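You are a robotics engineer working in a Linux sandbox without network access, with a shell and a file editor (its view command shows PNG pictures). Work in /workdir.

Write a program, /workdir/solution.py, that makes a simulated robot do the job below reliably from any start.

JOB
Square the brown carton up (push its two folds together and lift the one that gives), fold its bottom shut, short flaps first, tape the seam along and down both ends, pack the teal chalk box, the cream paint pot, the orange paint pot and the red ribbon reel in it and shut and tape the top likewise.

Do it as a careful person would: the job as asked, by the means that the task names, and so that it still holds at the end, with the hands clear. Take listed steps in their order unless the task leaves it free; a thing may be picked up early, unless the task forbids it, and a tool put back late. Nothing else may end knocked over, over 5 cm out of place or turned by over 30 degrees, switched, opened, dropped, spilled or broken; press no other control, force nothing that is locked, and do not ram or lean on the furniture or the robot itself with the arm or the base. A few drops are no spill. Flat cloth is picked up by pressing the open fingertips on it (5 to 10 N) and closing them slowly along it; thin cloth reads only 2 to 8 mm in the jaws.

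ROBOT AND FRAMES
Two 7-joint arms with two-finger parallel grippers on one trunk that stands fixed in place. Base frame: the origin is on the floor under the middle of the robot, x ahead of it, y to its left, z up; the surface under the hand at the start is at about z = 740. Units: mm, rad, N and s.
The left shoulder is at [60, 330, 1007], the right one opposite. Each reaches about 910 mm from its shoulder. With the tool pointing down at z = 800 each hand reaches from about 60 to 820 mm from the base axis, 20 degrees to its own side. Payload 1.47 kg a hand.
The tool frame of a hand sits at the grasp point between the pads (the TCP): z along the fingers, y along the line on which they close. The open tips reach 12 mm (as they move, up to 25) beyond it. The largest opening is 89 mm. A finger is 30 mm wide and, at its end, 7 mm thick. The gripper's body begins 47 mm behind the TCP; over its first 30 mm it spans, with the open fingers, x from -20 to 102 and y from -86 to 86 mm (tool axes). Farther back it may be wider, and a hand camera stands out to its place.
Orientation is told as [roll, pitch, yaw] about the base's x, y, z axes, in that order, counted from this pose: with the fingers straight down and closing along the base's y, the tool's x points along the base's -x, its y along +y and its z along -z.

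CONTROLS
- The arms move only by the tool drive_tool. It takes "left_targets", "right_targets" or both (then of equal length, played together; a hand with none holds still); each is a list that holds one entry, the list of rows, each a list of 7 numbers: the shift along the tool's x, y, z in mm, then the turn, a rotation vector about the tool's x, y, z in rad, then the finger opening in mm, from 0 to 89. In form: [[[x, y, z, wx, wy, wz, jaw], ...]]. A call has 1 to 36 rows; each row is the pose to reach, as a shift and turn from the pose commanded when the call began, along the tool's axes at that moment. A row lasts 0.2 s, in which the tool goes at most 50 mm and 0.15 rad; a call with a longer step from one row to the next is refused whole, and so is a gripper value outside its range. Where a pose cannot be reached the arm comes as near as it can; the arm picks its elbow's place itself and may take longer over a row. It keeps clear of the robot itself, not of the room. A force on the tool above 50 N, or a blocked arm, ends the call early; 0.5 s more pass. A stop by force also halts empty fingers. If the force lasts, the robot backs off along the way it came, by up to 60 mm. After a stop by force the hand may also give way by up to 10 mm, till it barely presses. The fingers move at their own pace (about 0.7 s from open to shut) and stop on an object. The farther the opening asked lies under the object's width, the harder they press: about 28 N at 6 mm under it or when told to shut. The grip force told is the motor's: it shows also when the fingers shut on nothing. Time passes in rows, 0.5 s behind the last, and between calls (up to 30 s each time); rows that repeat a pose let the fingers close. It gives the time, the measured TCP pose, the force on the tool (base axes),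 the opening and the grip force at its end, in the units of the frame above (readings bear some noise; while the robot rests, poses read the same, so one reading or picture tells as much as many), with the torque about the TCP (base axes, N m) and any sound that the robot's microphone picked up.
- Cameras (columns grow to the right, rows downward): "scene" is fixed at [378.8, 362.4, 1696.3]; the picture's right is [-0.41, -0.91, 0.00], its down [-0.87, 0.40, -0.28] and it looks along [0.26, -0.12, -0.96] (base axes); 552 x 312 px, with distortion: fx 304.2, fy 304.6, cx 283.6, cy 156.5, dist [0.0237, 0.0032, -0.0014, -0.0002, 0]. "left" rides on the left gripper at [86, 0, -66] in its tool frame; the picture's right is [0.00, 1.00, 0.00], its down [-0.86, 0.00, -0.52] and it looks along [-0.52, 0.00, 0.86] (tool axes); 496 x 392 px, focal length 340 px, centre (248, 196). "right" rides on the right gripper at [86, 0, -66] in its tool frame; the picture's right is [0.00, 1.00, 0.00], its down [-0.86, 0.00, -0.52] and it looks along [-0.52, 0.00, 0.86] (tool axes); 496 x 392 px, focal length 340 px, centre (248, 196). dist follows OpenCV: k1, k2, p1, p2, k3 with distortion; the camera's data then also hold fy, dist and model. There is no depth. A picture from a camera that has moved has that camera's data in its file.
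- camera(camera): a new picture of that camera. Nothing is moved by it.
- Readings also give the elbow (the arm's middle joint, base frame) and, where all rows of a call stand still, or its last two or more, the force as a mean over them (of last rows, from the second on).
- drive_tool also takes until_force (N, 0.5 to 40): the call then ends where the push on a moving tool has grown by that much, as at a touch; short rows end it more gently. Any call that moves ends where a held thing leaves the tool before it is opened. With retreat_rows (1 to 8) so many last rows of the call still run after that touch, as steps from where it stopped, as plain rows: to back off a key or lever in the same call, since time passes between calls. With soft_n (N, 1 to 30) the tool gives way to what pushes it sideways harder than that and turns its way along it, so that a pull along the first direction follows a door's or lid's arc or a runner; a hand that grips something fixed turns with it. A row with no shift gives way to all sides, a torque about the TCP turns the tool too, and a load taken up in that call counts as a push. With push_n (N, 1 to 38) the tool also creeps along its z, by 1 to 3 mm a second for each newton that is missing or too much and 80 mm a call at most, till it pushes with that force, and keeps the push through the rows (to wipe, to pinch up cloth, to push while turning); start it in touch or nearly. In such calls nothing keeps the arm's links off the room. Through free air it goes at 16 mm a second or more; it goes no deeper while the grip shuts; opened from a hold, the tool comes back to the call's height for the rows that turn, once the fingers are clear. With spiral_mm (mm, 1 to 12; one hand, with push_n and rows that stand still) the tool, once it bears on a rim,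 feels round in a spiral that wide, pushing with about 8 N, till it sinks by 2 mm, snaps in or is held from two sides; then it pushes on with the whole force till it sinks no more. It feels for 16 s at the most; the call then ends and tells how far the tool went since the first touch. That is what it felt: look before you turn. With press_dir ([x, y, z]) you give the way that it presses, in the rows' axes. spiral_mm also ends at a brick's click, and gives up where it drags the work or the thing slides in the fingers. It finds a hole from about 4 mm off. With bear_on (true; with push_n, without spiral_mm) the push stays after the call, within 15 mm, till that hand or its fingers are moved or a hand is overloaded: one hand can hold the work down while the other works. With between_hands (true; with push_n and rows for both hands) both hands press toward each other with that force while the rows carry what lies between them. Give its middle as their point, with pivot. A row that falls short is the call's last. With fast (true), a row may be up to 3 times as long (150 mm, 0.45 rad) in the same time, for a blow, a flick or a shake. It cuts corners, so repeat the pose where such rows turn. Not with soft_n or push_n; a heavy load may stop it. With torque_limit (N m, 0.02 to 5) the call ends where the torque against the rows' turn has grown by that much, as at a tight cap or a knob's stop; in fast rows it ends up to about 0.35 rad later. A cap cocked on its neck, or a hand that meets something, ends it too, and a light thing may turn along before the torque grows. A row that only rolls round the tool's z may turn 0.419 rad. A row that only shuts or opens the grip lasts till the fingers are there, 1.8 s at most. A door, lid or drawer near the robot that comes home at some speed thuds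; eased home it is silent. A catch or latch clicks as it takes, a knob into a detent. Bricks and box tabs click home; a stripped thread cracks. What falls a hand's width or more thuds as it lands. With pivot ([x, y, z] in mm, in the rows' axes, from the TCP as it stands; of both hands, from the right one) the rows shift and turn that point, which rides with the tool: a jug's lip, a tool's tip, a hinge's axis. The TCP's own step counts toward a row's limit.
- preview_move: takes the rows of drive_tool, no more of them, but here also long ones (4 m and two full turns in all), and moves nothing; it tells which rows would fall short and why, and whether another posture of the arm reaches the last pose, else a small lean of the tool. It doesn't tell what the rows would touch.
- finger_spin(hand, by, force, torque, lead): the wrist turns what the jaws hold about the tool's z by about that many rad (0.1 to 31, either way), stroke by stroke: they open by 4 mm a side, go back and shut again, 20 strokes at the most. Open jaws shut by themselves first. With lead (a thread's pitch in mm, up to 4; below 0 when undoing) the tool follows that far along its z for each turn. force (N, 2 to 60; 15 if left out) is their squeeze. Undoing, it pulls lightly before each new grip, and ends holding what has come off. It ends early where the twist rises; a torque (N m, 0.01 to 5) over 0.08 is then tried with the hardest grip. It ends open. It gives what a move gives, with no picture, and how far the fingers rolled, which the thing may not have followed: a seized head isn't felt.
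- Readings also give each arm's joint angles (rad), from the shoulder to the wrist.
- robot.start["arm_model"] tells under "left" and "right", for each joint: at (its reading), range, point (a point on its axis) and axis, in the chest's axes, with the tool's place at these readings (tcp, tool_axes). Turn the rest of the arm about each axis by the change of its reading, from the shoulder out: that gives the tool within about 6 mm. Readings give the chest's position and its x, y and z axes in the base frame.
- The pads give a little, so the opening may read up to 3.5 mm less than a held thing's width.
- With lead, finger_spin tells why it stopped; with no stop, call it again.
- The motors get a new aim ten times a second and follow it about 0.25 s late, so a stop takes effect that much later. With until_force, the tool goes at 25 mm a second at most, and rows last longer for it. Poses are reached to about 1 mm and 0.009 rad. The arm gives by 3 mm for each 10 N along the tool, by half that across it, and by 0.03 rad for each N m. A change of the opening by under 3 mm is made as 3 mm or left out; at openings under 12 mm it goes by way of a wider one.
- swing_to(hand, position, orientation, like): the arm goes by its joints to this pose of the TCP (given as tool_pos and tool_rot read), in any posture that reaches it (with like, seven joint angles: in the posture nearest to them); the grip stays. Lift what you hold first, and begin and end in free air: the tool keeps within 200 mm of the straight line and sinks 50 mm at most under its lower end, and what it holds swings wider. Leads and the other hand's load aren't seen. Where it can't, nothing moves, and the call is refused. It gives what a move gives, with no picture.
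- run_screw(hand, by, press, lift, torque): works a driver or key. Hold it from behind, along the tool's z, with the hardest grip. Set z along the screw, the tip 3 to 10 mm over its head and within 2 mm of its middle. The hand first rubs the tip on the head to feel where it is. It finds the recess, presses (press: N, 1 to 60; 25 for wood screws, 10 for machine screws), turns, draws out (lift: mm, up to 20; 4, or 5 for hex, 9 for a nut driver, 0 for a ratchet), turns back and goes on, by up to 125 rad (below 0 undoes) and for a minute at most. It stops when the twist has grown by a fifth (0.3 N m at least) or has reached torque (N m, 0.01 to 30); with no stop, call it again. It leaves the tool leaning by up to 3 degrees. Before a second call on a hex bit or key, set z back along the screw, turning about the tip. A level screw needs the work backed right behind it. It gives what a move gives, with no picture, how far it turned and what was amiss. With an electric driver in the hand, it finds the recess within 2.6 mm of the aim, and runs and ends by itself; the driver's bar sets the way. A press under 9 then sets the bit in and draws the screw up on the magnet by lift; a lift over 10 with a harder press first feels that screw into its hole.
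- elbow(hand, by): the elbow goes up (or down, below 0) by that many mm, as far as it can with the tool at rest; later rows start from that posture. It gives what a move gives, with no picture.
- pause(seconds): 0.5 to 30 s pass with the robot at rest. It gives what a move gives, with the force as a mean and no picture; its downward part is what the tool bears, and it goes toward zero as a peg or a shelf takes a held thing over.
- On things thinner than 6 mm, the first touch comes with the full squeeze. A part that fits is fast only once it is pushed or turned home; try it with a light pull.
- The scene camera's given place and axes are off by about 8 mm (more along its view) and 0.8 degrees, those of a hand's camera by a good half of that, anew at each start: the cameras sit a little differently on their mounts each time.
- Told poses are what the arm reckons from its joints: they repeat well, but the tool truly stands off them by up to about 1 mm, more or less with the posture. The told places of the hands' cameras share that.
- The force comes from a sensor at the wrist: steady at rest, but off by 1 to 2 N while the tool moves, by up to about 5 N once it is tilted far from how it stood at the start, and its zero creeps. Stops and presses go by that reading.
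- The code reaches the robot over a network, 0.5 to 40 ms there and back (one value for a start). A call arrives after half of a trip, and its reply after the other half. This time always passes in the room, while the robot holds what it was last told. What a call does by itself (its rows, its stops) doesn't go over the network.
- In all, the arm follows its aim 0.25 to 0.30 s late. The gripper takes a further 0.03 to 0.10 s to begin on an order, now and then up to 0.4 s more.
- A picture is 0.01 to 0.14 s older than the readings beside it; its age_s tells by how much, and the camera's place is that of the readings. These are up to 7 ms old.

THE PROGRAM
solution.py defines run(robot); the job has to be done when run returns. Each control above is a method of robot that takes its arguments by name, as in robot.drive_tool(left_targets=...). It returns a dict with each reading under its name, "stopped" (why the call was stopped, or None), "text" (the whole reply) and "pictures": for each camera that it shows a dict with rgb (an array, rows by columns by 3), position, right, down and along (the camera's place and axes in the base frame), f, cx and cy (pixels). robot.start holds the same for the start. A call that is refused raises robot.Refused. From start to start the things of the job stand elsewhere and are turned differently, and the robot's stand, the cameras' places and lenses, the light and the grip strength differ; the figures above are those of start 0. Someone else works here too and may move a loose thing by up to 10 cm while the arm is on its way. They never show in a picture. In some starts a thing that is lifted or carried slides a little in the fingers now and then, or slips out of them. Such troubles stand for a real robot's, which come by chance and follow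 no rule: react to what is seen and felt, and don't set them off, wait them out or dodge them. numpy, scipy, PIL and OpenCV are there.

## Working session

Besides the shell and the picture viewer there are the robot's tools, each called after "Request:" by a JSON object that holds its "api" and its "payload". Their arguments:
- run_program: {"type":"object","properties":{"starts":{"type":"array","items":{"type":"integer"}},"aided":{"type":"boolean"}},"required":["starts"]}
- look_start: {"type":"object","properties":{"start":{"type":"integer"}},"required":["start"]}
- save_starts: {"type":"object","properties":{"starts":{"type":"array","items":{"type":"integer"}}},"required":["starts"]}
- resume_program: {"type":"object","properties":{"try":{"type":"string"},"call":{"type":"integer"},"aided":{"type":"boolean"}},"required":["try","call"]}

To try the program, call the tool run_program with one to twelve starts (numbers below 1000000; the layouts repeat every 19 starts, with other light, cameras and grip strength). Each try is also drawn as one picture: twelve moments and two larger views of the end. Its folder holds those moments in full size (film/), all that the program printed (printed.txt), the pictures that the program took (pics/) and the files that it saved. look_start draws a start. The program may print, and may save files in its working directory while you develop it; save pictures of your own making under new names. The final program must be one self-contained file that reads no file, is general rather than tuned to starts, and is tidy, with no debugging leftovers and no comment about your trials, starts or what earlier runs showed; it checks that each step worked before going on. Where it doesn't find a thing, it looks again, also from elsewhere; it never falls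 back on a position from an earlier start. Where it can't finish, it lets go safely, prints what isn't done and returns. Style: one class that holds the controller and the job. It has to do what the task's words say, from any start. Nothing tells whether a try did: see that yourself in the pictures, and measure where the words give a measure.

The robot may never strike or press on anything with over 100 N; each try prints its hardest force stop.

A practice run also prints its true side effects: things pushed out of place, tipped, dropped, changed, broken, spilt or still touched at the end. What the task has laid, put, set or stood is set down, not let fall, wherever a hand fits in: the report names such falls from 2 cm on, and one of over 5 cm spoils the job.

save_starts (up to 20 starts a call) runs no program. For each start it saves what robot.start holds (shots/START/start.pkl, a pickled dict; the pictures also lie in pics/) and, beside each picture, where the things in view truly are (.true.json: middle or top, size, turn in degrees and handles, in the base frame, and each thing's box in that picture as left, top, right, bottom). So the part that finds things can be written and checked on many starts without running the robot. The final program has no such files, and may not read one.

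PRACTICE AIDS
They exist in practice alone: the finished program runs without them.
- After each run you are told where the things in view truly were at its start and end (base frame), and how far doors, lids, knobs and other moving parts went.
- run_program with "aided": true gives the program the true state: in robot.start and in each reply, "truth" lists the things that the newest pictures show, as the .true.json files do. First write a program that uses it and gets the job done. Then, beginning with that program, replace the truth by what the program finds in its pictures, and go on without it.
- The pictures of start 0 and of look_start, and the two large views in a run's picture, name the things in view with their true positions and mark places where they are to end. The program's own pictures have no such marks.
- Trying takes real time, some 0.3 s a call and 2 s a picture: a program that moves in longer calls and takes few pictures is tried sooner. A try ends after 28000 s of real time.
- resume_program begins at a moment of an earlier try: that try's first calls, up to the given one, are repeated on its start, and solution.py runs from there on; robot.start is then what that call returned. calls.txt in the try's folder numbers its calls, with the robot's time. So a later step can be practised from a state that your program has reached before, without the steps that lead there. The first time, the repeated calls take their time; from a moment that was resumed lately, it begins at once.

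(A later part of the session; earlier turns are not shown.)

Request:
{"api": "run_program", "payload": {"starts": [100,101,102,103,104,105,106,107,108,109]}}

```text
start 100: the program ran to its end; ended at 963 s after 387 calls; force stops 0; side effects: none; picture: runs/092_start100/film.png
truly, at the start (base frame, mm): brown carton middle [512.0, 179.0, 742.0], turned -85.0 degrees; teal chalk box middle [620.0, 452.0, 752.0], turned -66.0 degrees; brown carton inside top [470.0, 176.0, 818.0], turned -85.0 degrees; cream paint pot middle [602.0, 356.0, 767.0], turned -179.0 degrees; orange paint pot middle [526.0, 394.0, 767.0], turned 123.0 degrees; red ribbon reel middle [751.0, 451.0, 755.0], turned -144.0 degrees; brown carton back bottom flap middle [438.0, 23.0, 751.0], turned to 0.0 degrees (shut 90.0, open 0.0); brown carton back wall middle [524.0, 30.0, 751.0], turned to 178.0 degrees (shut 90.0, open 0.0); brown carton front bottom flap middle [426.0, 173.0, 742.0], turned to 0.0 degrees (shut 90.0, open 0.0); brown carton left bottom flap middle [427.0, 208.0, 748.0], turned to 0.0 degrees (shut 90.0, open 0.0); brown carton left wall middle [509.0, 214.0, 748.0], turned to 2.0 degrees (shut 90.0, open 0.0); brown carton back top flap middle [610.0, 37.0, 751.0], turned to 0.0 degrees (shut 90.0, open 0.0); brown carton front top flap middle [598.0, 186.0, 742.0], turned to 0.0 degrees (shut 90.0, open 0.0); brown carton left top flap middle [591.0, 221.0, 748.0], turned to 0.0 degrees (shut 90.0, open 0.0); red tape gun middle [582.0, -225.0, 769.0], turned 19.0 degrees
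truly, at the end (base frame, mm): brown carton middle [494.0, -30.0, 790.0], turned 166.0 degrees; brown carton right top flap middle [442.0, 62.0, 834.0], turned to 90.0 degrees (shut 90.0, open 0.0); brown carton back top flap middle [523.0, 82.0, 838.0], turned to 90.3 degrees (shut 90.0, open 0.0); brown carton right wall middle [405.0, 72.0, 790.0], turned to 90.1 degrees (shut 90.0, open 0.0); brown carton back wall middle [532.0, 119.0, 790.0], turned to 89.9 degrees (shut 90.0, open 0.0); brown carton front top flap middle [503.0, 7.0, 838.0], turned to 90.2 degrees (shut 90.0, open 0.0); red rose pick middle [575.0, -407.0, 777.0], turned -27.0 degrees; brown carton left top flap middle [584.0, 26.0, 834.0], turned to 90.0 degrees (shut 90.0, open 0.0); red tape gun middle [586.0, -227.0, 769.0], turned 19.0 degrees; orange pumpkin pick middle [578.0, -480.0, 782.0], turned 20.0 degrees; orange pumpkin pick middle [650.0, -408.0, 782.0], turned -121.0 degrees; brass candle cup middle [500.0, -535.0, 757.0], turned -90.0 degrees
truly, parts that move: brown carton back bottom flap turns from 90 (shut) to 0 (open) degrees: 0 at the start, 0 to 90.3 on the way, 90 at the end; brown carton back wall turns from 90 (shut) to 0 (open) degrees: 178 at the start, 45 to 178 on the way, 89.9 at the end; brown carton front bottom flap turns from 90 (shut) to 0 (open) degrees: 0 at the start, -0.2 to 90.3 on the way, 90 at the end; brown carton left bottom flap turns from 90 (shut) to 0 (open) degrees: 0 at the start, 0 to 90 on the way, 89.7 at the end; brown carton left wall turns from 90 (shut) to 0 (open) degrees: 2 at the start, 2 to 135 on the way, 90.1 at the end; brown carton back top flap turns from 90 (shut) to 0 (open) degrees: 0 at the start, -0.3 to 90.3 on the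 way, 90.3 at the end; brown carton front top flap turns from 90 (shut) to 0 (open) degrees: 0 at the start, -1.9 to 90.3 on the way, 90.2 at the end; brown carton left top flap turns from 90 (shut) to 0 (open) degrees: 0 at the start, 0 to 90 on the way, 90 at the end

start 101: the program ran to its end; ended at 1051 s after 443 calls; force stops 0; side effects: none; picture: runs/092_start101/film.png
truly, at the start (base frame, mm): brown carton middle [580.0, 205.0, 742.0], turned -93.0 degrees; teal chalk box middle [624.0, 497.0, 752.0], turned -98.0 degrees; brown carton inside top [538.0, 207.0, 818.0], turned -93.0 degrees; cream paint pot middle [508.0, 376.0, 767.0], turned -168.0 degrees; orange paint pot middle [625.0, 383.0, 767.0], turned 107.0 degrees; red ribbon reel middle [731.0, 390.0, 755.0], turned -39.0 degrees; brown carton back bottom flap middle [485.0, 60.0, 751.0], turned to 0.0 degrees (shut 90.0, open 0.0); brown carton back wall middle [571.0, 55.0, 751.0], turned to 178.0 degrees (shut 90.0, open 0.0); red tape gun middle [581.0, -146.0, 769.0], turned 7.0 degrees; brown carton back top flap middle [658.0, 50.0, 751.0], turned to 0.0 degrees (shut 90.0, open 0.0); brown carton front bottom flap middle [494.0, 209.0, 742.0], turned to 0.0 degrees (shut 90.0, open 0.0); brown carton left bottom flap middle [499.0, 244.0, 748.0], turned to 0.0 degrees (shut 90.0, open 0.0); brown carton left wall middle [582.0, 240.0, 748.0], turned to 2.0 degrees (shut 90.0, open 0.0); brown carton front top flap middle [666.0, 200.0, 742.0], turned to 0.0 degrees (shut 90.0, open 0.0); brown carton left top flap middle [664.0, 235.0, 748.0], turned to 0.0 degrees (shut 90.0, open 0.0)
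truly, at the end (base frame, mm): brown carton middle [481.0, -1.0, 790.0], turned 166.0 degrees; brown carton right top flap middle [429.0, 92.0, 834.0], turned to 90.0 degrees (shut 90.0, open 0.0); brown carton back top flap middle [510.0, 111.0, 838.0], turned to 90.3 degrees (shut 90.0, open 0.0); brown carton right wall middle [392.0, 102.0, 790.0], turned to 90.0 degrees (shut 90.0, open 0.0); brown carton back wall middle [519.0, 148.0, 790.0], turned to 90.0 degrees (shut 90.0, open 0.0); brown carton front top flap middle [490.0, 36.0, 838.0], turned to 90.2 degrees (shut 90.0, open 0.0); brown carton left top flap middle [571.0, 55.0, 834.0], turned to 90.0 degrees (shut 90.0, open 0.0); red rose pick middle [575.0, -407.0, 777.0], turned -27.0 degrees; orange pumpkin pick middle [578.0, -480.0, 782.0], turned 20.0 degrees; red tape gun middle [583.0, -152.0, 769.0], turned 7.0 degrees; orange pumpkin pick middle [650.0, -408.0, 782.0], turned -121.0 degrees; brass candle cup middle [500.0, -535.0, 757.0], turned -90.0 degrees
truly, parts that move: brown carton back bottom flap turns from 90 (shut) to 0 (open) degrees: 0 at the start, 0 to 90.3 on the way, 90 at the end; brown carton back wall turns from 90 (shut) to 0 (open) degrees: 178 at the start, 45.1 to 178 on the way, 90 at the end; brown carton back top flap turns from 90 (shut) to 0 (open) degrees: 0 at the start, -0.6 to 90.3 on the way, 90.3 at the end; brown carton front bottom flap turns from 90 (shut) to 0 (open) degrees: 0 at the start, -0.4 to 90.3 on the way, 90 at the end; brown carton left bottom flap turns from 90 (shut) to 0 (open) degrees: 0 at the start, 0 to 91.4 on the way, 89.7 at the end; brown carton left wall turns from 90 (shut) to 0 (open) degrees: 2 at the start, 2 to 134.9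 on the way, 90 at the end; brown carton front top flap turns from 90 (shut) to 0 (open) degrees: 0 at the start, -2.3 to 90.3 on the way, 90.2 at the end; brown carton left top flap turns from 90 (shut) to 0 (open) degrees: 0 at the start, 0 to 90.9 on the way, 90 at the end

start 102: the program ran to its end; ended at 1181 s after 499 calls; force stops 1, the hardest at 58 N; side effects: none; picture: runs/092_start102/film.png
truly, at the start (base frame, mm): brown carton middle [597.0, 123.0, 742.0], turned -65.0 degrees; teal chalk box middle [709.0, 372.0, 752.0], turned 17.0 degrees; brown carton inside top [558.0, 106.0, 818.0], turned -65.0 degrees; cream paint pot middle [572.0, 372.0, 767.0], turned 65.0 degrees; orange paint pot middle [621.0, 454.0, 767.0], turned 97.0 degrees; red ribbon reel middle [763.0, 468.0, 755.0], turned -59.0 degrees; brown carton back bottom flap middle [581.0, -49.0, 751.0], turned to 0.0 degrees (shut 90.0, open 0.0); brown carton front bottom flap middle [518.0, 87.0, 742.0], turned to 0.0 degrees (shut 90.0, open 0.0); brown carton left bottom flap middle [507.0, 121.0, 748.0], turned to 0.0 degrees (shut 90.0, open 0.0); brown carton back wall middle [659.0, -13.0, 751.0], turned to 178.0 degrees (shut 90.0, open 0.0); brown carton left wall middle [582.0, 155.0, 748.0], turned to 2.0 degrees (shut 90.0, open 0.0); brown carton back top flap middle [738.0, 23.0, 751.0], turned to 0.0 degrees (shut 90.0, open 0.0); brown carton front top flap middle [675.0, 159.0, 742.0], turned to 0.0 degrees (shut 90.0, open 0.0); brown carton left top flap middle [657.0, 190.0, 748.0], turned to 0.0 degrees (shut 90.0, open 0.0); red tape gun middle [712.0, -234.0, 769.0], turned 5.0 degrees
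truly, at the end (base frame, mm): brown carton middle [535.0, -3.0, 790.0], turned 170.0 degrees; brown carton right top flap middle [476.0, 86.0, 834.0], turned to 90.0 degrees (shut 90.0, open 0.0); brown carton back top flap middle [555.0, 111.0, 838.0], turned to 90.3 degrees (shut 90.0, open 0.0); brown carton right wall middle [439.0, 93.0, 790.0], turned to 89.9 degrees (shut 90.0, open 0.0); brown carton back wall middle [562.0, 149.0, 790.0], turned to 90.1 degrees (shut 90.0, open 0.0); brown carton front top flap middle [542.0, 35.0, 838.0], turned to 90.2 degrees (shut 90.0, open 0.0); brown carton left top flap middle [621.0, 60.0, 834.0], turned to 90.0 degrees (shut 90.0, open 0.0); red rose pick middle [625.0, -457.0, 777.0], turned -27.0 degrees
truly, parts that move: brown carton back bottom flap turns from 90 (shut) to 0 (open) degrees: 0 at the start, 0 to 90.3 on the way, 90 at the end; brown carton front bottom flap turns from 90 (shut) to 0 (open) degrees: 0 at the start, -1.4 to 90.3 on the way, 90 at the end; brown carton left bottom flap turns from 90 (shut) to 0 (open) degrees: 0 at the start, 0 to 90 on the way, 89.7 at the end; brown carton back wall turns from 90 (shut) to 0 (open) degrees: 178 at the start, 45 to 178 on the way, 90.1 at the end; brown carton left wall turns from 90 (shut) to 0 (open) degrees: 2 at the start, 2 to 135 on the way, 89.9 at the end; brown carton back top flap turns from 90 (shut) to 0 (open) degrees: 0 at the start, -0.5 to 90.3 on the way, 90.3 at the end; brown carton front top flap turns from 90 (shut) to 0 (open) degrees: 0 at the start, -2.6 to 90.3 on the way, 90.2 at the end; brown carton left top flap turns from 90 (shut) to 0 (open) degrees: 0 at the start, 0 to 91.3 on the way, 90 at the end

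start 103: the program ran to its end; ended at 990 s after 406 calls; force stops 0; side effects: none; picture: runs/092_start103/film.png
truly, at the start (base frame, mm): brown carton middle [588.0, 56.0, 742.0], turned -110.0 degrees; teal chalk box middle [679.0, 376.0, 752.0], turned 40.0 degrees; brown carton inside top [548.0, 71.0, 818.0], turned -110.0 degrees; cream paint pot middle [463.0, 251.0, 767.0], turned -128.0 degrees; orange paint pot middle [546.0, 353.0, 767.0], turned -134.0 degrees; red ribbon reel middle [670.0, 224.0, 755.0], turned -6.0 degrees; brown carton back bottom flap middle [454.0, -54.0, 751.0], turned to 0.0 degrees (shut 90.0, open 0.0); brown carton back wall middle [535.0, -84.0, 751.0], turned to 178.0 degrees (shut 90.0, open 0.0); brown carton front bottom flap middle [507.0, 87.0, 742.0], turned to 0.0 degrees (shut 90.0, open 0.0); brown carton left bottom flap middle [523.0, 118.0, 748.0], turned to 0.0 degrees (shut 90.0, open 0.0); brown carton back top flap middle [616.0, -114.0, 751.0], turned to 0.0 degrees (shut 90.0, open 0.0); brown carton left wall middle [600.0, 89.0, 748.0], turned to 2.0 degrees (shut 90.0, open 0.0); brown carton front top flap middle [669.0, 26.0, 742.0], turned to 0.0 degrees (shut 90.0, open 0.0); brown carton left top flap middle [677.0, 60.0, 748.0], turned to 0.0 degrees (shut 90.0, open 0.0); red tape gun middle [700.0, -286.0, 769.0], turned 2.0 degrees
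truly, at the end (base frame, mm): brown carton middle [494.0, -29.0, 790.0], turned 165.0 degrees; brown carton right top flap middle [443.0, 65.0, 834.0], turned to 90.0 degrees (shut 90.0, open 0.0); brown carton back top flap middle [524.0, 83.0, 838.0], turned to 90.3 degrees (shut 90.0, open 0.0); brown carton right wall middle [406.0, 75.0, 790.0], turned to 89.9 degrees (shut 90.0, open 0.0); brown carton back wall middle [534.0, 120.0, 790.0], turned to 90.1 degrees (shut 90.0, open 0.0); brown carton front top flap middle [504.0, 8.0, 838.0], turned to 90.2 degrees (shut 90.0, open 0.0); brown carton left top flap middle [585.0, 26.0, 834.0], turned to 90.0 degrees (shut 90.0, open 0.0); red rose pick middle [575.0, -507.0, 777.0], turned -27.0 degrees
truly, parts that move: brown carton back bottom flap turns from 90 (shut) to 0 (open) degrees: 0 at the start, 0 to 90.3 on the way, 90 at the end; brown carton back wall turns from 90 (shut) to 0 (open) degrees: 178 at the start, 45.1 to 178 on the way, 90.1 at the end; brown carton front bottom flap turns from 90 (shut) to 0 (open) degrees: 0 at the start, 0 to 90.3 on the way, 90 at the end; brown carton left bottom flap turns from 90 (shut) to 0 (open) degrees: 0 at the start, 0 to 91.3 on the way, 89.7 at the end; brown carton back top flap turns from 90 (shut) to 0 (open) degrees: 0 at the start, 0 to 90.3 on the way, 90.3 at the end; brown carton left wall turns from 90 (shut) to 0 (open) degrees: 2 at the start, 2 to 134.9 on the way, 89.9 at the end; brown carton front top flap turns from 90 (shut) to 0 (open) degrees: 0 at the start, -1.1 to 90.3 on the way, 90.2 at the end; brown carton left top flap turns from 90 (shut) to 0 (open) degrees: 0 at the start, 0 to 90.7 on the way, 90 at the end

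start 104: the program ran to its end; ended at 1011 s after 419 calls; force stops 0; side effects: none; picture: runs/092_start104/film.png
truly, at the start (base frame, mm): brown carton middle [517.0, 126.0, 742.0], turned -73.0 degrees; teal chalk box middle [580.0, 365.0, 752.0], turned -41.0 degrees; brown carton inside top [476.0, 114.0, 818.0], turned -73.0 degrees; cream paint pot middle [493.0, 488.0, 767.0], turned 61.0 degrees; orange paint pot middle [457.0, 347.0, 767.0], turned 48.0 degrees; red ribbon reel middle [688.0, 369.0, 755.0], turned 82.0 degrees; brown carton back bottom flap middle [477.0, -42.0, 751.0], turned to 0.0 degrees (shut 90.0, open 0.0); brown carton back wall middle [560.0, -17.0, 751.0], turned to 178.0 degrees (shut 90.0, open 0.0); brown carton front bottom flap middle [434.0, 102.0, 742.0], turned to 0.0 degrees (shut 90.0, open 0.0); brown carton left bottom flap middle [428.0, 136.0, 748.0], turned to 0.0 degrees (shut 90.0, open 0.0); brown carton back top flap middle [642.0, 7.0, 751.0], turned to 0.0 degrees (shut 90.0, open 0.0); brown carton left wall middle [507.0, 160.0, 748.0], turned to 2.0 degrees (shut 90.0, open 0.0); brown carton front top flap middle [599.0, 151.0, 742.0], turned to 0.0 degrees (shut 90.0, open 0.0); brown carton left top flap middle [586.0, 183.0, 748.0], turned to 0.0 degrees (shut 90.0, open 0.0); red tape gun middle [582.0, -243.0, 769.0], turned 8.0 degrees; carton leaflet middle [846.0, 78.0, 873.0], turned -82.0 degrees
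truly, at the end (base frame, mm): brown carton middle [476.0, -29.0, 790.0], turned 165.0 degrees; brown carton right top flap middle [423.0, 64.0, 834.0], turned to 90.0 degrees (shut 90.0, open 0.0); brown carton back top flap middle [504.0, 83.0, 838.0], turned to 90.3 degrees (shut 90.0, open 0.0); brown carton back wall middle [514.0, 120.0, 790.0], turned to 90.2 degrees (shut 90.0, open 0.0); brown carton right wall middle [387.0, 73.0, 790.0], turned to 89.8 degrees (shut 90.0, open 0.0); brown carton front top flap middle [485.0, 8.0, 838.0], turned to 90.2 degrees (shut 90.0, open 0.0); red rose pick middle [525.0, -457.0, 777.0], turned -27.0 degrees; brown carton left top flap middle [566.0, 27.0, 834.0], turned to 90.0 degrees (shut 90.0, open 0.0); red tape gun middle [585.0, -241.0, 769.0], turned 7.0 degrees; orange pumpkin pick middle [600.0, -458.0, 782.0], turned -121.0 degrees; orange pumpkin pick middle [528.0, -530.0, 782.0], turned 20.0 degrees; brown carton left wall middle [603.0, 17.0, 790.0], turned to 89.8 degrees (shut 90.0, open 0.0)
truly, parts that move: brown carton back bottom flap turns from 90 (shut) to 0 (open) degrees: 0 at the start, 0 to 90.3 on the way, 90 at the end; brown carton back wall turns from 90 (shut) to 0 (open) degrees: 178 at the start, 45 to 178 on the way, 90.2 at the end; brown carton front bottom flap turns from 90 (shut) to 0 (open) degrees: 0 at the start, -0.1 to 90.3 on the way, 90 at the end; brown carton left bottom flap turns from 90 (shut) to 0 (open) degrees: 0 at the start, 0 to 91.7 on the way, 89.7 at the end; brown carton back top flap turns from 90 (shut) to 0 (open) degrees: 0 at the start, -0.5 to 90.3 on the way, 90.3 at the end; brown carton left wall turns from 90 (shut) to 0 (open) degrees: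 2 at the start, 2 to 135 on the way, 89.8 at the end; brown carton front top flap turns from 90 (shut) to 0 (open) degrees: 0 at the start, -1.1 to 90.3 on the way, 90.2 at the end; brown carton left top flap turns from 90 (shut) to 0 (open) degrees: 0 at the start, 0 to 91 on the way, 90 at the end

start 105: the program ran to its end; ended at 950 s after 390 calls; force stops 0; side effects: none; picture: runs/092_start105/film.png
truly, at the start (base frame, mm): brown carton middle [479.0, 128.0, 742.0], turned -97.0 degrees; teal chalk box middle [601.0, 408.0, 752.0], turned -135.0 degrees; brown carton inside top [437.0, 133.0, 819.0], turned -97.0 degrees; cream paint pot middle [386.0, 293.0, 767.0], turned -86.0 degrees; orange paint pot middle [404.0, 437.0, 767.0], turned 79.0 degrees; red ribbon reel middle [544.0, 308.0, 755.0], turned -84.0 degrees; brown carton back wall middle [460.0, -21.0, 751.0], turned to 178.0 degrees (shut 90.0, open 0.0); brown carton back bottom flap middle [375.0, -11.0, 751.0], turned to 0.0 degrees (shut 90.0, open 0.0); brown carton back top flap middle [546.0, -32.0, 751.0], turned to 0.0 degrees (shut 90.0, open 0.0); brown carton left wall middle [483.0, 162.0, 748.0], turned to 2.0 degrees (shut 90.0, open 0.0); brown carton front bottom flap middle [393.0, 138.0, 742.0], turned to -0.0 degrees (shut 90.0, open 0.0); brown carton left bottom flap middle [401.0, 173.0, 748.0], turned to 0.0 degrees (shut 90.0, open 0.0); brown carton front top flap middle [564.0, 117.0, 742.0], turned to -0.0 degrees (shut 90.0, open 0.0); brown carton left top flap middle [565.0, 152.0, 748.0], turned to 0.0 degrees (shut 90.0, open 0.0); carton leaflet middle [808.0, 72.0, 873.0], turned -89.0 degrees; red tape gun middle [619.0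, -222.0, 769.0], turned 1.0 degrees
truly, at the end (base frame, mm): brown carton middle [459.0, -16.0, 790.0], turned 166.0 degrees; brown carton back top flap middle [487.0, 96.0, 838.0], turned to 90.3 degrees (shut 90.0, open 0.0); brown carton right top flap middle [406.0, 76.0, 834.0], turned to 90.0 degrees (shut 90.0, open 0.0); brown carton back wall middle [497.0, 133.0, 790.0], turned to 90.0 degrees (shut 90.0, open 0.0); brown carton right wall middle [369.0, 86.0, 790.0], turned to 90.0 degrees (shut 90.0, open 0.0); brown carton front top flap middle [468.0, 21.0, 838.0], turned to 90.2 degrees (shut 90.0, open 0.0); brown carton left top flap middle [549.0, 41.0, 834.0], turned to 90.0 degrees (shut 90.0, open 0.0); red rose pick middle [525.0, -457.0, 777.0], turned -27.0 degrees; orange pumpkin pick middle [600.0, -458.0, 782.0], turned -121.0 degrees; orange pumpkin pick middle [528.0, -530.0, 782.0], turned 20.0 degrees; red tape gun middle [619.0, -223.0, 769.0], turned 0.0 degrees
truly, parts that move: brown carton back wall turns from 90 (shut) to 0 (open) degrees: 178 at the start, 45 to 178 on the way, 90 at the end; brown carton back bottom flap turns from 90 (shut) to 0 (open) degrees: 0 at the start, 0 to 90.3 on the way, 90 at the end; brown carton back top flap turns from 90 (shut) to 0 (open) degrees: 0 at the start, -0.4 to 90.3 on the way, 90.3 at the end; brown carton left wall turns from 90 (shut) to 0 (open) degrees: 2 at the start, 2 to 135 on the way, 90 at the end; brown carton front bottom flap turns from 90 (shut) to 0 (open) degrees: -0 at the start, -0 to 90.3 on the way, 90 at the end; brown carton left bottom flap turns from 90 (shut) to 0 (open) degrees: 0 at the start, 0 to 91.6 on the way, 89.7 at the end; brown carton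 front top flap turns from 90 (shut) to 0 (open) degrees: -0 at the start, -1.1 to 90.3 on the way, 90.2 at the end; brown carton left top flap turns from 90 (shut) to 0 (open) degrees: 0 at the start, 0 to 90.6 on the way, 90 at the end

start 106: the program ran to its end; ended at 1097 s after 462 calls; force stops 0; side effects: none; picture: runs/092_start106/film.png
truly, at the start (base frame, mm): brown carton middle [635.0, 150.0, 742.0], turned -90.0 degrees; teal chalk box middle [574.0, 448.0, 752.0], turned -136.0 degrees; brown carton inside top [593.0, 150.0, 818.0], turned -90.0 degrees; cream paint pot middle [720.0, 313.0, 767.0], turned 111.0 degrees; orange paint pot middle [801.0, 269.0, 767.0], turned -42.0 degrees; red ribbon reel middle [821.0, 410.0, 755.0], turned -167.0 degrees; brown carton back bottom flap middle [549.0, 0.0, 751.0], turned to 0.0 degrees (shut 90.0, open 0.0); brown carton left bottom flap middle [553.0, 185.0, 748.0], turned to 0.0 degrees (shut 90.0, open 0.0); brown carton back wall middle [635.0, 0.0, 751.0], turned to 178.0 degrees (shut 90.0, open 0.0); brown carton front bottom flap middle [549.0, 150.0, 742.0], turned to 0.0 degrees (shut 90.0, open 0.0); brown carton left wall middle [635.0, 185.0, 748.0], turned to 2.0 degrees (shut 90.0, open 0.0)
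truly, at the end (base frame, mm): brown carton middle [536.0, -2.0, 790.0], turned 170.0 degrees; brown carton right top flap middle [477.0, 87.0, 834.0], turned to 90.0 degrees (shut 90.0, open 0.0); brown carton back top flap middle [556.0, 112.0, 838.0], turned to 90.3 degrees (shut 90.0, open 0.0); brown carton right wall middle [439.0, 93.0, 790.0], turned to 89.8 degrees (shut 90.0, open 0.0); brown carton back wall middle [563.0, 149.0, 790.0], turned to 90.2 degrees (shut 90.0, open 0.0); brown carton front top flap middle [542.0, 36.0, 838.0], turned to 90.2 degrees (shut 90.0, open 0.0); brown carton left top flap middle [622.0, 61.0, 834.0], turned to 90.0 degrees (shut 90.0, open 0.0); red rose pick middle [625.0, -457.0, 777.0], turned -27.0 degrees
truly, parts that move: brown carton back bottom flap turns from 90 (shut) to 0 (open) degrees: 0 at the start, 0 to 90.3 on the way, 90 at the end; brown carton left bottom flap turns from 90 (shut) to 0 (open) degrees: 0 at the start, 0 to 91.3 on the way, 89.7 at the end; brown carton back wall turns from 90 (shut) to 0 (open) degrees: 178 at the start, 45.2 to 178 on the way, 90.2 at the end; brown carton front bottom flap turns from 90 (shut) to 0 (open) degrees: 0 at the start, -0.9 to 90.3 on the way, 90 at the end; brown carton left wall turns from 90 (shut) to 0 (open) degrees: 2 at the start, 2 to 134.8 on the way, 89.8 at the end; brown carton back top flap turns from 90 (shut) to 0 (open) degrees: 0 at the start, -0.2 to 90.3 on the way, 90.3 at the end; brown carton right bottom flap turns from 90 (shut) to 0 (open) degrees: -0 at the start, -0 to 91.4 on the way, 89.7 at the end; brown carton right wall turns from 90 (shut) to 0 (open) degrees: 2 at the start, 2 to 91 on the way, 89.8 at the end

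start 107: the program ran to its end; ended at 1002 s after 420 calls; force stops 0; side effects: none; picture: runs/092_start107/film.png
truly, at the start (base frame, mm): brown carton middle [499.0, 85.0, 742.0], turned -103.0 degrees; teal chalk box middle [439.0, 304.0, 752.0], turned -133.0 degrees; brown carton inside top [458.0, 95.0, 818.0], turned -103.0 degrees; cream paint pot middle [408.0, 406.0, 767.0], turned -46.0 degrees; orange paint pot middle [663.0, 336.0, 767.0], turned -145.0 degrees; red ribbon reel middle [345.0, 239.0, 755.0], turned -87.0 degrees; brown carton back wall middle [465.0, -61.0, 751.0], turned to 178.0 degrees (shut 90.0, open 0.0); brown carton back bottom flap middle [381.0, -41.0, 751.0], turned to 0.0 degrees (shut 90.0, open 0.0); brown carton back top flap middle [549.0, -81.0, 751.0], turned to 0.0 degrees (shut 90.0, open 0.0); brown carton left wall middle [507.0, 119.0, 748.0], turned to 2.0 degrees (shut 90.0, open 0.0); brown carton front bottom flap middle [415.0, 105.0, 742.0], turned to 0.0 degrees (shut 90.0, open 0.0); brown carton left bottom flap middle [427.0, 138.0, 748.0], turned to 0.0 degrees (shut 90.0, open 0.0); brown carton front top flap middle [583.0, 65.0, 742.0], turned to 0.0 degrees (shut 90.0, open 0.0); brown carton left top flap middle [588.0, 100.0, 748.0], turned to 0.0 degrees (shut 90.0, open 0.0); carton leaflet middle [815.0, -18.0, 873.0], turned -87.0 degrees; red tape gun middle [501.0, -317.0, 769.0], turned 23.0 degrees
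truly, at the end (base frame, mm): brown carton middle [452.0, -13.0, 790.0], turned 166.0 degrees; brown carton back top flap middle [481.0, 99.0, 838.0], turned to 90.3 degrees (shut 90.0, open 0.0); brown carton right top flap middle [400.0, 80.0, 834.0], turned to 90.0 degrees (shut 90.0, open 0.0); brown carton back wall middle [491.0, 136.0, 790.0], turned to 89.9 degrees (shut 90.0, open 0.0); brown carton right wall middle [363.0, 89.0, 790.0], turned to 90.1 degrees (shut 90.0, open 0.0); brown carton front top flap middle [462.0, 24.0, 838.0], turned to 90.2 degrees (shut 90.0, open 0.0); red tape gun middle [509.0, -317.0, 769.0], turned 23.0 degrees; red rose pick middle [475.0, -507.0, 777.0], turned -27.0 degrees; orange pumpkin pick middle [550.0, -508.0, 782.0], turned -121.0 degrees; orange pumpkin pick middle [478.0, -580.0, 782.0], turned 20.0 degrees; yellow taper candle middle [622.0, -508.0, 807.0], turned -90.0 degrees
truly, parts that move: brown carton back wall turns from 90 (shut) to 0 (open) degrees: 178 at the start, 45 to 178 on the way, 89.9 at the end; brown carton back bottom flap turns from 90 (shut) to 0 (open) degrees: 0 at the start, 0 to 90.3 on the way, 90 at the end; brown carton back top flap turns from 90 (shut) to 0 (open) degrees: 0 at the start, -0.4 to 90.3 on the way, 90.3 at the end; brown carton left wall turns from 90 (shut) to 0 (open) degrees: 2 at the start, 2 to 135 on the way, 90.1 at the end; brown carton front bottom flap turns from 90 (shut) to 0 (open) degrees: 0 at the start, -0.5 to 90.3 on the way, 90 at the end; brown carton left bottom flap turns from 90 (shut) to 0 (open) degrees: 0 at the start, 0 to 91.9 on the way, 89.7 at the end; brown carton front top flap turns from 90 (shut) to 0 (open) degrees: 0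 at the start, -0.9 to 90.3 on the way, 90.2 at the end; brown carton left top flap turns from 90 (shut) to 0 (open) degrees: 0 at the start, 0 to 90.8 on the way, 90 at the end

start 108: the program ran to its end; ended at 1002 s after 415 calls; force stops 0; side effects: none; picture: runs/092_start108/film.png
truly, at the start (base frame, mm): brown carton middle [403.0, 96.0, 742.0], turned -93.0 degrees; teal chalk box middle [439.0, 274.0, 752.0], turned 166.0 degrees; brown carton inside top [361.0, 98.0, 818.0], turned -93.0 degrees; cream paint pot middle [393.0, 383.0, 767.0], turned -48.0 degrees; orange paint pot middle [291.0, 385.0, 767.0], turned 25.0 degrees; red ribbon reel middle [642.0, 326.0, 755.0], turned -141.0 degrees; brown carton back wall middle [395.0, -54.0, 751.0], turned to 178.0 degrees (shut 90.0, open 0.0); brown carton left wall middle [405.0, 131.0, 748.0], turned to 2.0 degrees (shut 90.0, open 0.0); brown carton back bottom flap middle [308.0, -49.0, 751.0], turned to 0.0 degrees (shut 90.0, open 0.0); brown carton front bottom flap middle [316.0, 101.0, 742.0], turned to 0.0 degrees (shut 90.0, open 0.0); brown carton back top flap middle [481.0, -58.0, 751.0], turned to 0.0 degrees (shut 90.0, open 0.0); brown carton left bottom flap middle [322.0, 136.0, 748.0], turned to 0.0 degrees (shut 90.0, open 0.0); brown carton front top flap middle [489.0, 91.0, 742.0], turned to 0.0 degrees (shut 90.0, open 0.0); brown carton left top flap middle [487.0, 127.0, 748.0], turned to 0.0 degrees (shut 90.0, open 0.0)
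truly, at the end (base frame, mm): brown carton middle [425.0, -16.0, 790.0], turned 166.0 degrees; brown carton back top flap middle [452.0, 97.0, 838.0], turned to 90.3 degrees (shut 90.0, open 0.0); brown carton right top flap middle [371.0, 77.0, 834.0], turned to 90.0 degrees (shut 90.0, open 0.0); brown carton back wall middle [461.0, 134.0, 790.0], turned to 90.3 degrees (shut 90.0, open 0.0); red tape gun middle [447.0, -348.0, 769.0], turned 4.0 degrees; brown carton front top flap middle [434.0, 21.0, 838.0], turned to 90.2 degrees (shut 90.0, open 0.0); brown carton right wall middle [334.0, 86.0, 790.0], turned to 89.7 degrees (shut 90.0, open 0.0); brown carton left top flap middle [514.0, 41.0, 834.0], turned to 90.0 degrees (shut 90.0, open 0.0); red rose pick middle [425.0, -507.0, 777.0], turned -27.0 degrees; orange pumpkin pick middle [500.0, -508.0, 782.0], turned -121.0 degrees; yellow taper candle middle [572.0, -508.0, 807.0], turned -90.0 degrees; orange pumpkin pick middle [428.0, -580.0, 782.0], turned 20.0 degrees; green hydrangea pick middle [500.0, -580.0, 783.0], turned 67.0 degrees
truly, parts that move: brown carton back wall turns from 90 (shut) to 0 (open) degrees: 178 at the start, 45 to 178 on the way, 90.3 at the end; brown carton left wall turns from 90 (shut) to 0 (open) degrees: 2 at the start, 2 to 135 on the way, 89.7 at the end; brown carton back bottom flap turns from 90 (shut) to 0 (open) degrees: 0 at the start, 0 to 90.3 on the way, 90 at the end; brown carton front bottom flap turns from 90 (shut) to 0 (open) degrees: 0 at the start, -0.9 to 90.3 on the way, 90 at the end; brown carton back top flap turns from 90 (shut) to 0 (open) degrees: 0 at the start, -0.3 to 90.3 on the way, 90.3 at the end; brown carton left bottom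 flap turns from 90 (shut) to 0 (open) degrees: 0 at the start, 0 to 91.5 on the way, 89.7 at the end; brown carton front top flap turns from 90 (shut) to 0 (open) degrees: 0 at the start, -1.3 to 90.3 on the way, 90.2 at the end; brown carton left top flap turns from 90 (shut) to 0 (open) degrees: 0 at the start, 0 to 91.3 on the way, 90 at the end

start 109: the program ran to its end; ended at 1069 s after 445 calls; force stops 0; side effects: none; picture: runs/092_start109/film.png
truly, at the start (base frame, mm): brown carton middle [396.0, 70.0, 742.0], turned -58.0 degrees; teal chalk box middle [463.0, 308.0, 752.0], turned 37.0 degrees; brown carton inside top [361.0, 48.0, 818.0], turned -58.0 degrees; cream paint pot middle [397.0, 430.0, 767.0], turned 81.0 degrees; orange paint pot middle [563.0, 365.0, 767.0], turned 0.0 degrees; red ribbon reel middle [356.0, 345.0, 755.0], turned 35.0 degrees; brown carton back wall middle [476.0, -56.0, 751.0], turned to 178.0 degrees (shut 90.0, open 0.0); brown carton back top flap middle [549.0, -10.0, 751.0], turned to 0.0 degrees (shut 90.0, open 0.0); brown carton front top flap middle [470.0, 116.0, 742.0], turned to 0.0 degrees (shut 90.0, open 0.0); brown carton left wall middle [378.0, 100.0, 748.0], turned to 2.0 degrees (shut 90.0, open 0.0); brown carton back bottom flap middle [403.0, -102.0, 751.0], turned to 0.0 degrees (shut 90.0, open 0.0); brown carton left top flap middle [448.0, 144.0, 748.0], turned to 0.0 degrees (shut 90.0, open 0.0); brown carton front bottom flap middle [323.0, 24.0, 742.0], turned to 0.0 degrees (shut 90.0, open 0.0); brown carton left bottom flap middle [308.0, 56.0, 748.0], turned to 0.0 degrees (shut 90.0, open 0.0); carton leaflet middle [769.0, -57.0, 873.0], turned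 -91.0 degrees; red tape gun middle [482.0, -296.0, 769.0], turned 31.0 degrees
truly, at the end (base frame, mm): brown carton middle [425.0, -15.0, 790.0], turned 165.0 degrees; brown carton back top flap middle [454.0, 97.0, 838.0], turned to 90.3 degrees (shut 90.0, open 0.0); brown carton right top flap middle [373.0, 78.0, 834.0], turned to 90.0 degrees (shut 90.0, open 0.0); brown carton back wall middle [464.0, 134.0, 790.0], turned to 90.0 degrees (shut 90.0, open 0.0); red tape gun middle [486.0, -297.0, 769.0], turned 31.0 degrees; brown carton front top flap middle [434.0, 22.0, 838.0], turned to 90.2 degrees (shut 90.0, open 0.0); brown carton right wall middle [336.0, 88.0, 790.0], turned to 90.0 degrees (shut 90.0, open 0.0); brown carton left top flap middle [516.0, 41.0, 834.0], turned to 90.0 degrees (shut 90.0, open 0.0); red rose pick middle [425.0, -507.0, 777.0], turned -27.0 degrees; orange pumpkin pick middle [500.0, -508.0, 782.0], turned -121.0 degrees; yellow taper candle middle [572.0, -508.0, 807.0], turned -90.0 degrees; orange pumpkin pick middle [428.0, -580.0, 782.0], turned 20.0 degrees; green hydrangea pick middle [500.0, -580.0, 783.0], turned 67.0 degrees
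truly, parts that move: brown carton back wall turns from 90 (shut) to 0 (open) degrees: 178 at the start, 45 to 178 on the way, 90 at the end; brown carton back top flap turns from 90 (shut) to 0 (open) degrees: 0 at the start, -0.9 to 90.3 on the way, 90.3 at the end; brown carton front top flap turns from 90 (shut) to 0 (open) degrees: 0 at the start, -1.6 to 90.3 on the way, 90.2 at the end; brown carton left wall turns from 90 (shut) to 0 (open) degrees: 2 at the start, 2 to 135 on the way, 90 at the end; brown carton back bottom flap turns from 90 (shut) to 0 (open) degrees: 0 at the start, 0 to 90.3 on the way, 90 at the end; brown carton left top flap turns from 90 (shut) to 0 (open) degrees: 0 at the start, 0 to 91.8 on the way, 90 at the end; brown carton front bottom flap turns from 90 (shut) to 0 (open) degrees: 0 at the start, -1.4 to 90.3 on the way, 90 at the end; brown carton left bottom flap turns from 90 (shut) to 0 (open) degrees: 0 at the start, 0 to 92.5 on the way, 89.7 at the end
```

```bash
cd /workdir && ls runs | tail -15 && ls runs/092_start102 && cmp solution.py keep/solution_v092.py && wc -l solution.py && cat runs/092_start102/printed.txt
```

```text
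090_start53
090_start54
090_start55
090_start56
091_start49
092_start100
092_start101
092_start102
092_start103
092_start104
092_start105
092_start106
092_start107
092_start108
092_start109
calls.txt
film
film.png
pics
printed.txt
solution.py
1974 solution.py
```

```bash
cd /workdir && head -30 runs/092_start102/calls.txt && grep -n -i "stop\|force" runs/092_start102/calls.txt | head -40
```

```text
1 7.8 s drive_tool
2 10.0 s drive_tool
3 10.0 s camera
4 14.3 s drive_tool
5 15.5 s swing_to
6 16.6 s swing_to
7 17.7 s swing_to
8 17.7 s camera
9 22.9 s drive_tool
10 24.0 s swing_to
11 30.6 s drive_tool
12 30.6 s camera
13 34.7 s drive_tool
14 34.7 s camera
15 38.1 s drive_tool
16 38.1 s camera
17 41.0 s drive_tool
18 41.0 s camera
19 45.0 s drive_tool
20 45.1 s camera
21 49.1 s drive_tool
22 49.1 s camera
23 52.3 s drive_tool
24 52.3 s camera
25 53.6 s swing_to
26 56.5 s drive_tool
27 56.6 s camera
28 66.8 s drive_tool
29 66.8 s camera
30 66.9 s camera
```

View /workdir/runs/092_start102/film.png

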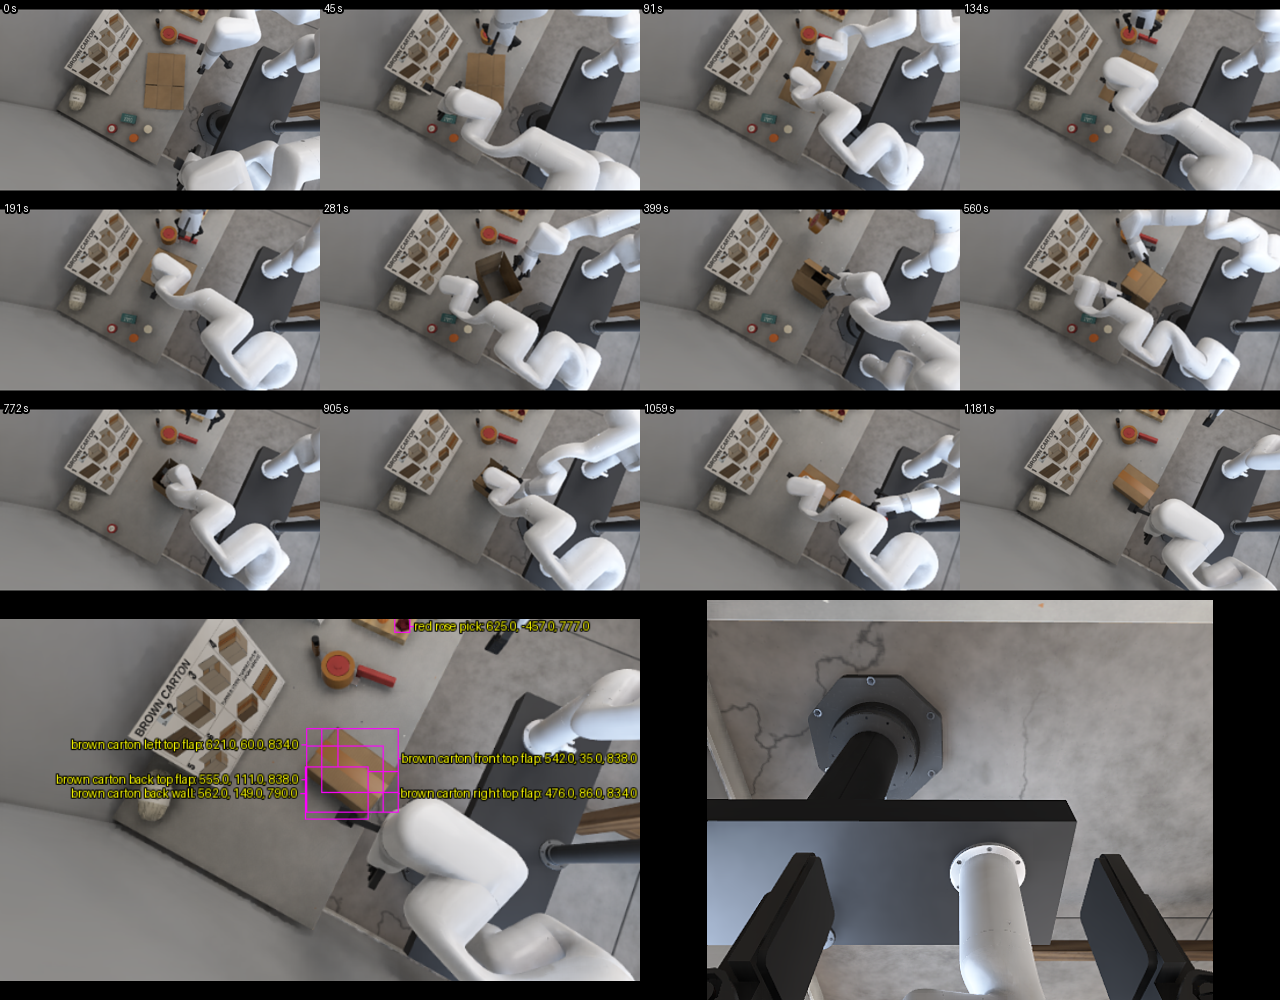

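```bash
cd /workdir && ls runs/092_start102/film && ls runs/092_start102/pics | wc -l && ls runs/092_start102/pics | grep png | tr '\n' ' ' && wc -l src/* && cat dev/final.sh dev/mkdev.sh
```

```text
00_0s.png
01_45s.png
02_91s.png
03_134s.png
04_191s.png
05_281s.png
06_399s.png
07_560s.png
08_772s.png
09_905s.png
10_1059s.png
11_1181s.png
216
000_left.png 000_right.png 000_scene.png 004_right.png 010_left.png 016_left.png 018_left.png 021_left.png 023_left.png 026_right.png 028_right.png 031_right.png 034_right.png 037_left.png 038_right.png 058_left.png 059_right.png 062_left.png 063_right.png 082_left.png 083_right.png 086_left.png 087_right.png 118_left.png 119_right.png 122_left.png 123_right.png 136_left.png 137_right.png 139_left.png 140_right.png 153_left.png 154_right.png 156_left.png 157_right.png 169_left.png 170_right.png 173_left.png 174_right.png 194_left.png 195_right.png 199_right.png 208_left.png 217_right.png 257_right.png 265_right.png 267_right.png 270_left.png 271_right.png 273_left.png 274_right.png 276_left.png 277_right.png 289_left.png 290_right.png 292_left.png 293_right.png 306_left.png 307_right.png 310_left.png 312_left.png 318_left.png 320_left.png 326_right.png 333_left.png 335_left.png 343_left.png 344_right.png 348_left.png 351_left.png 353_left.png 355_left.png 361_right.png 368_left.png 370_left.png 377_right.png 384_left.png 386_left.png 398_left.png 407_left.png 408_right.png 411_left.png 413_left.png 415_left.png 422_right.png 428_left.png 430_left.png 431_right.png 434_left.png 435_right.png 455_left.png 456_right.png 459_right.png 468_left.png 477_right.png 516_right.png 527_left.png 528_right.png 531_right.png 533_right.png 541_right.png 543_right.png 545_left.png 546_right.png 548_left.png 549_right.png 551_left.png 552_right.png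    134 src/a_head.py
   145 src/a_shapes.py
   391 src/b_motion.py
   172 src/c_eyes.py
    38 src/c_room.py
   279 src/d_find.py
   283 src/e_square.py
    76 src/f_flaps.py
   303 src/g_tape.py
   153 src/h_pack.py
  1974 total
#!/bin/bash
cd /workdir; python3 - <<'P'
import glob,re
parts=[open(f).read().strip('\n') for f in sorted(glob.glob('src/*.py'))]
s=''
for p in parts: s+=('' if not s else '\n\n' if p.startswith(' ') else '\n\n\n')+p
s=re.sub(r'\n\n\n(?= )','\n\n',s)+'\n'
open('solution.py','w').write(s)
P
python3 -m py_compile solution.py; wc -l solution.py
#!/bin/bash
# mkdev.sh 'python body of run(robot)'
cd /workdir; for f in src/*.py; do cat $f; done > solution.py; cat dev/hook.py >> solution.py
python3 - "$1" <<'P' >> solution.py
import sys
print('def run(robot):'); print('    try:')
for l in sys.argv[1].split('\n'): print('        '+l)
print('    except Exception: log(*[l for l in traceback.format_exc().split(chr(10)) if chr(94) not in l][-5:])')
P
python3 -m py_compile solution.py
```

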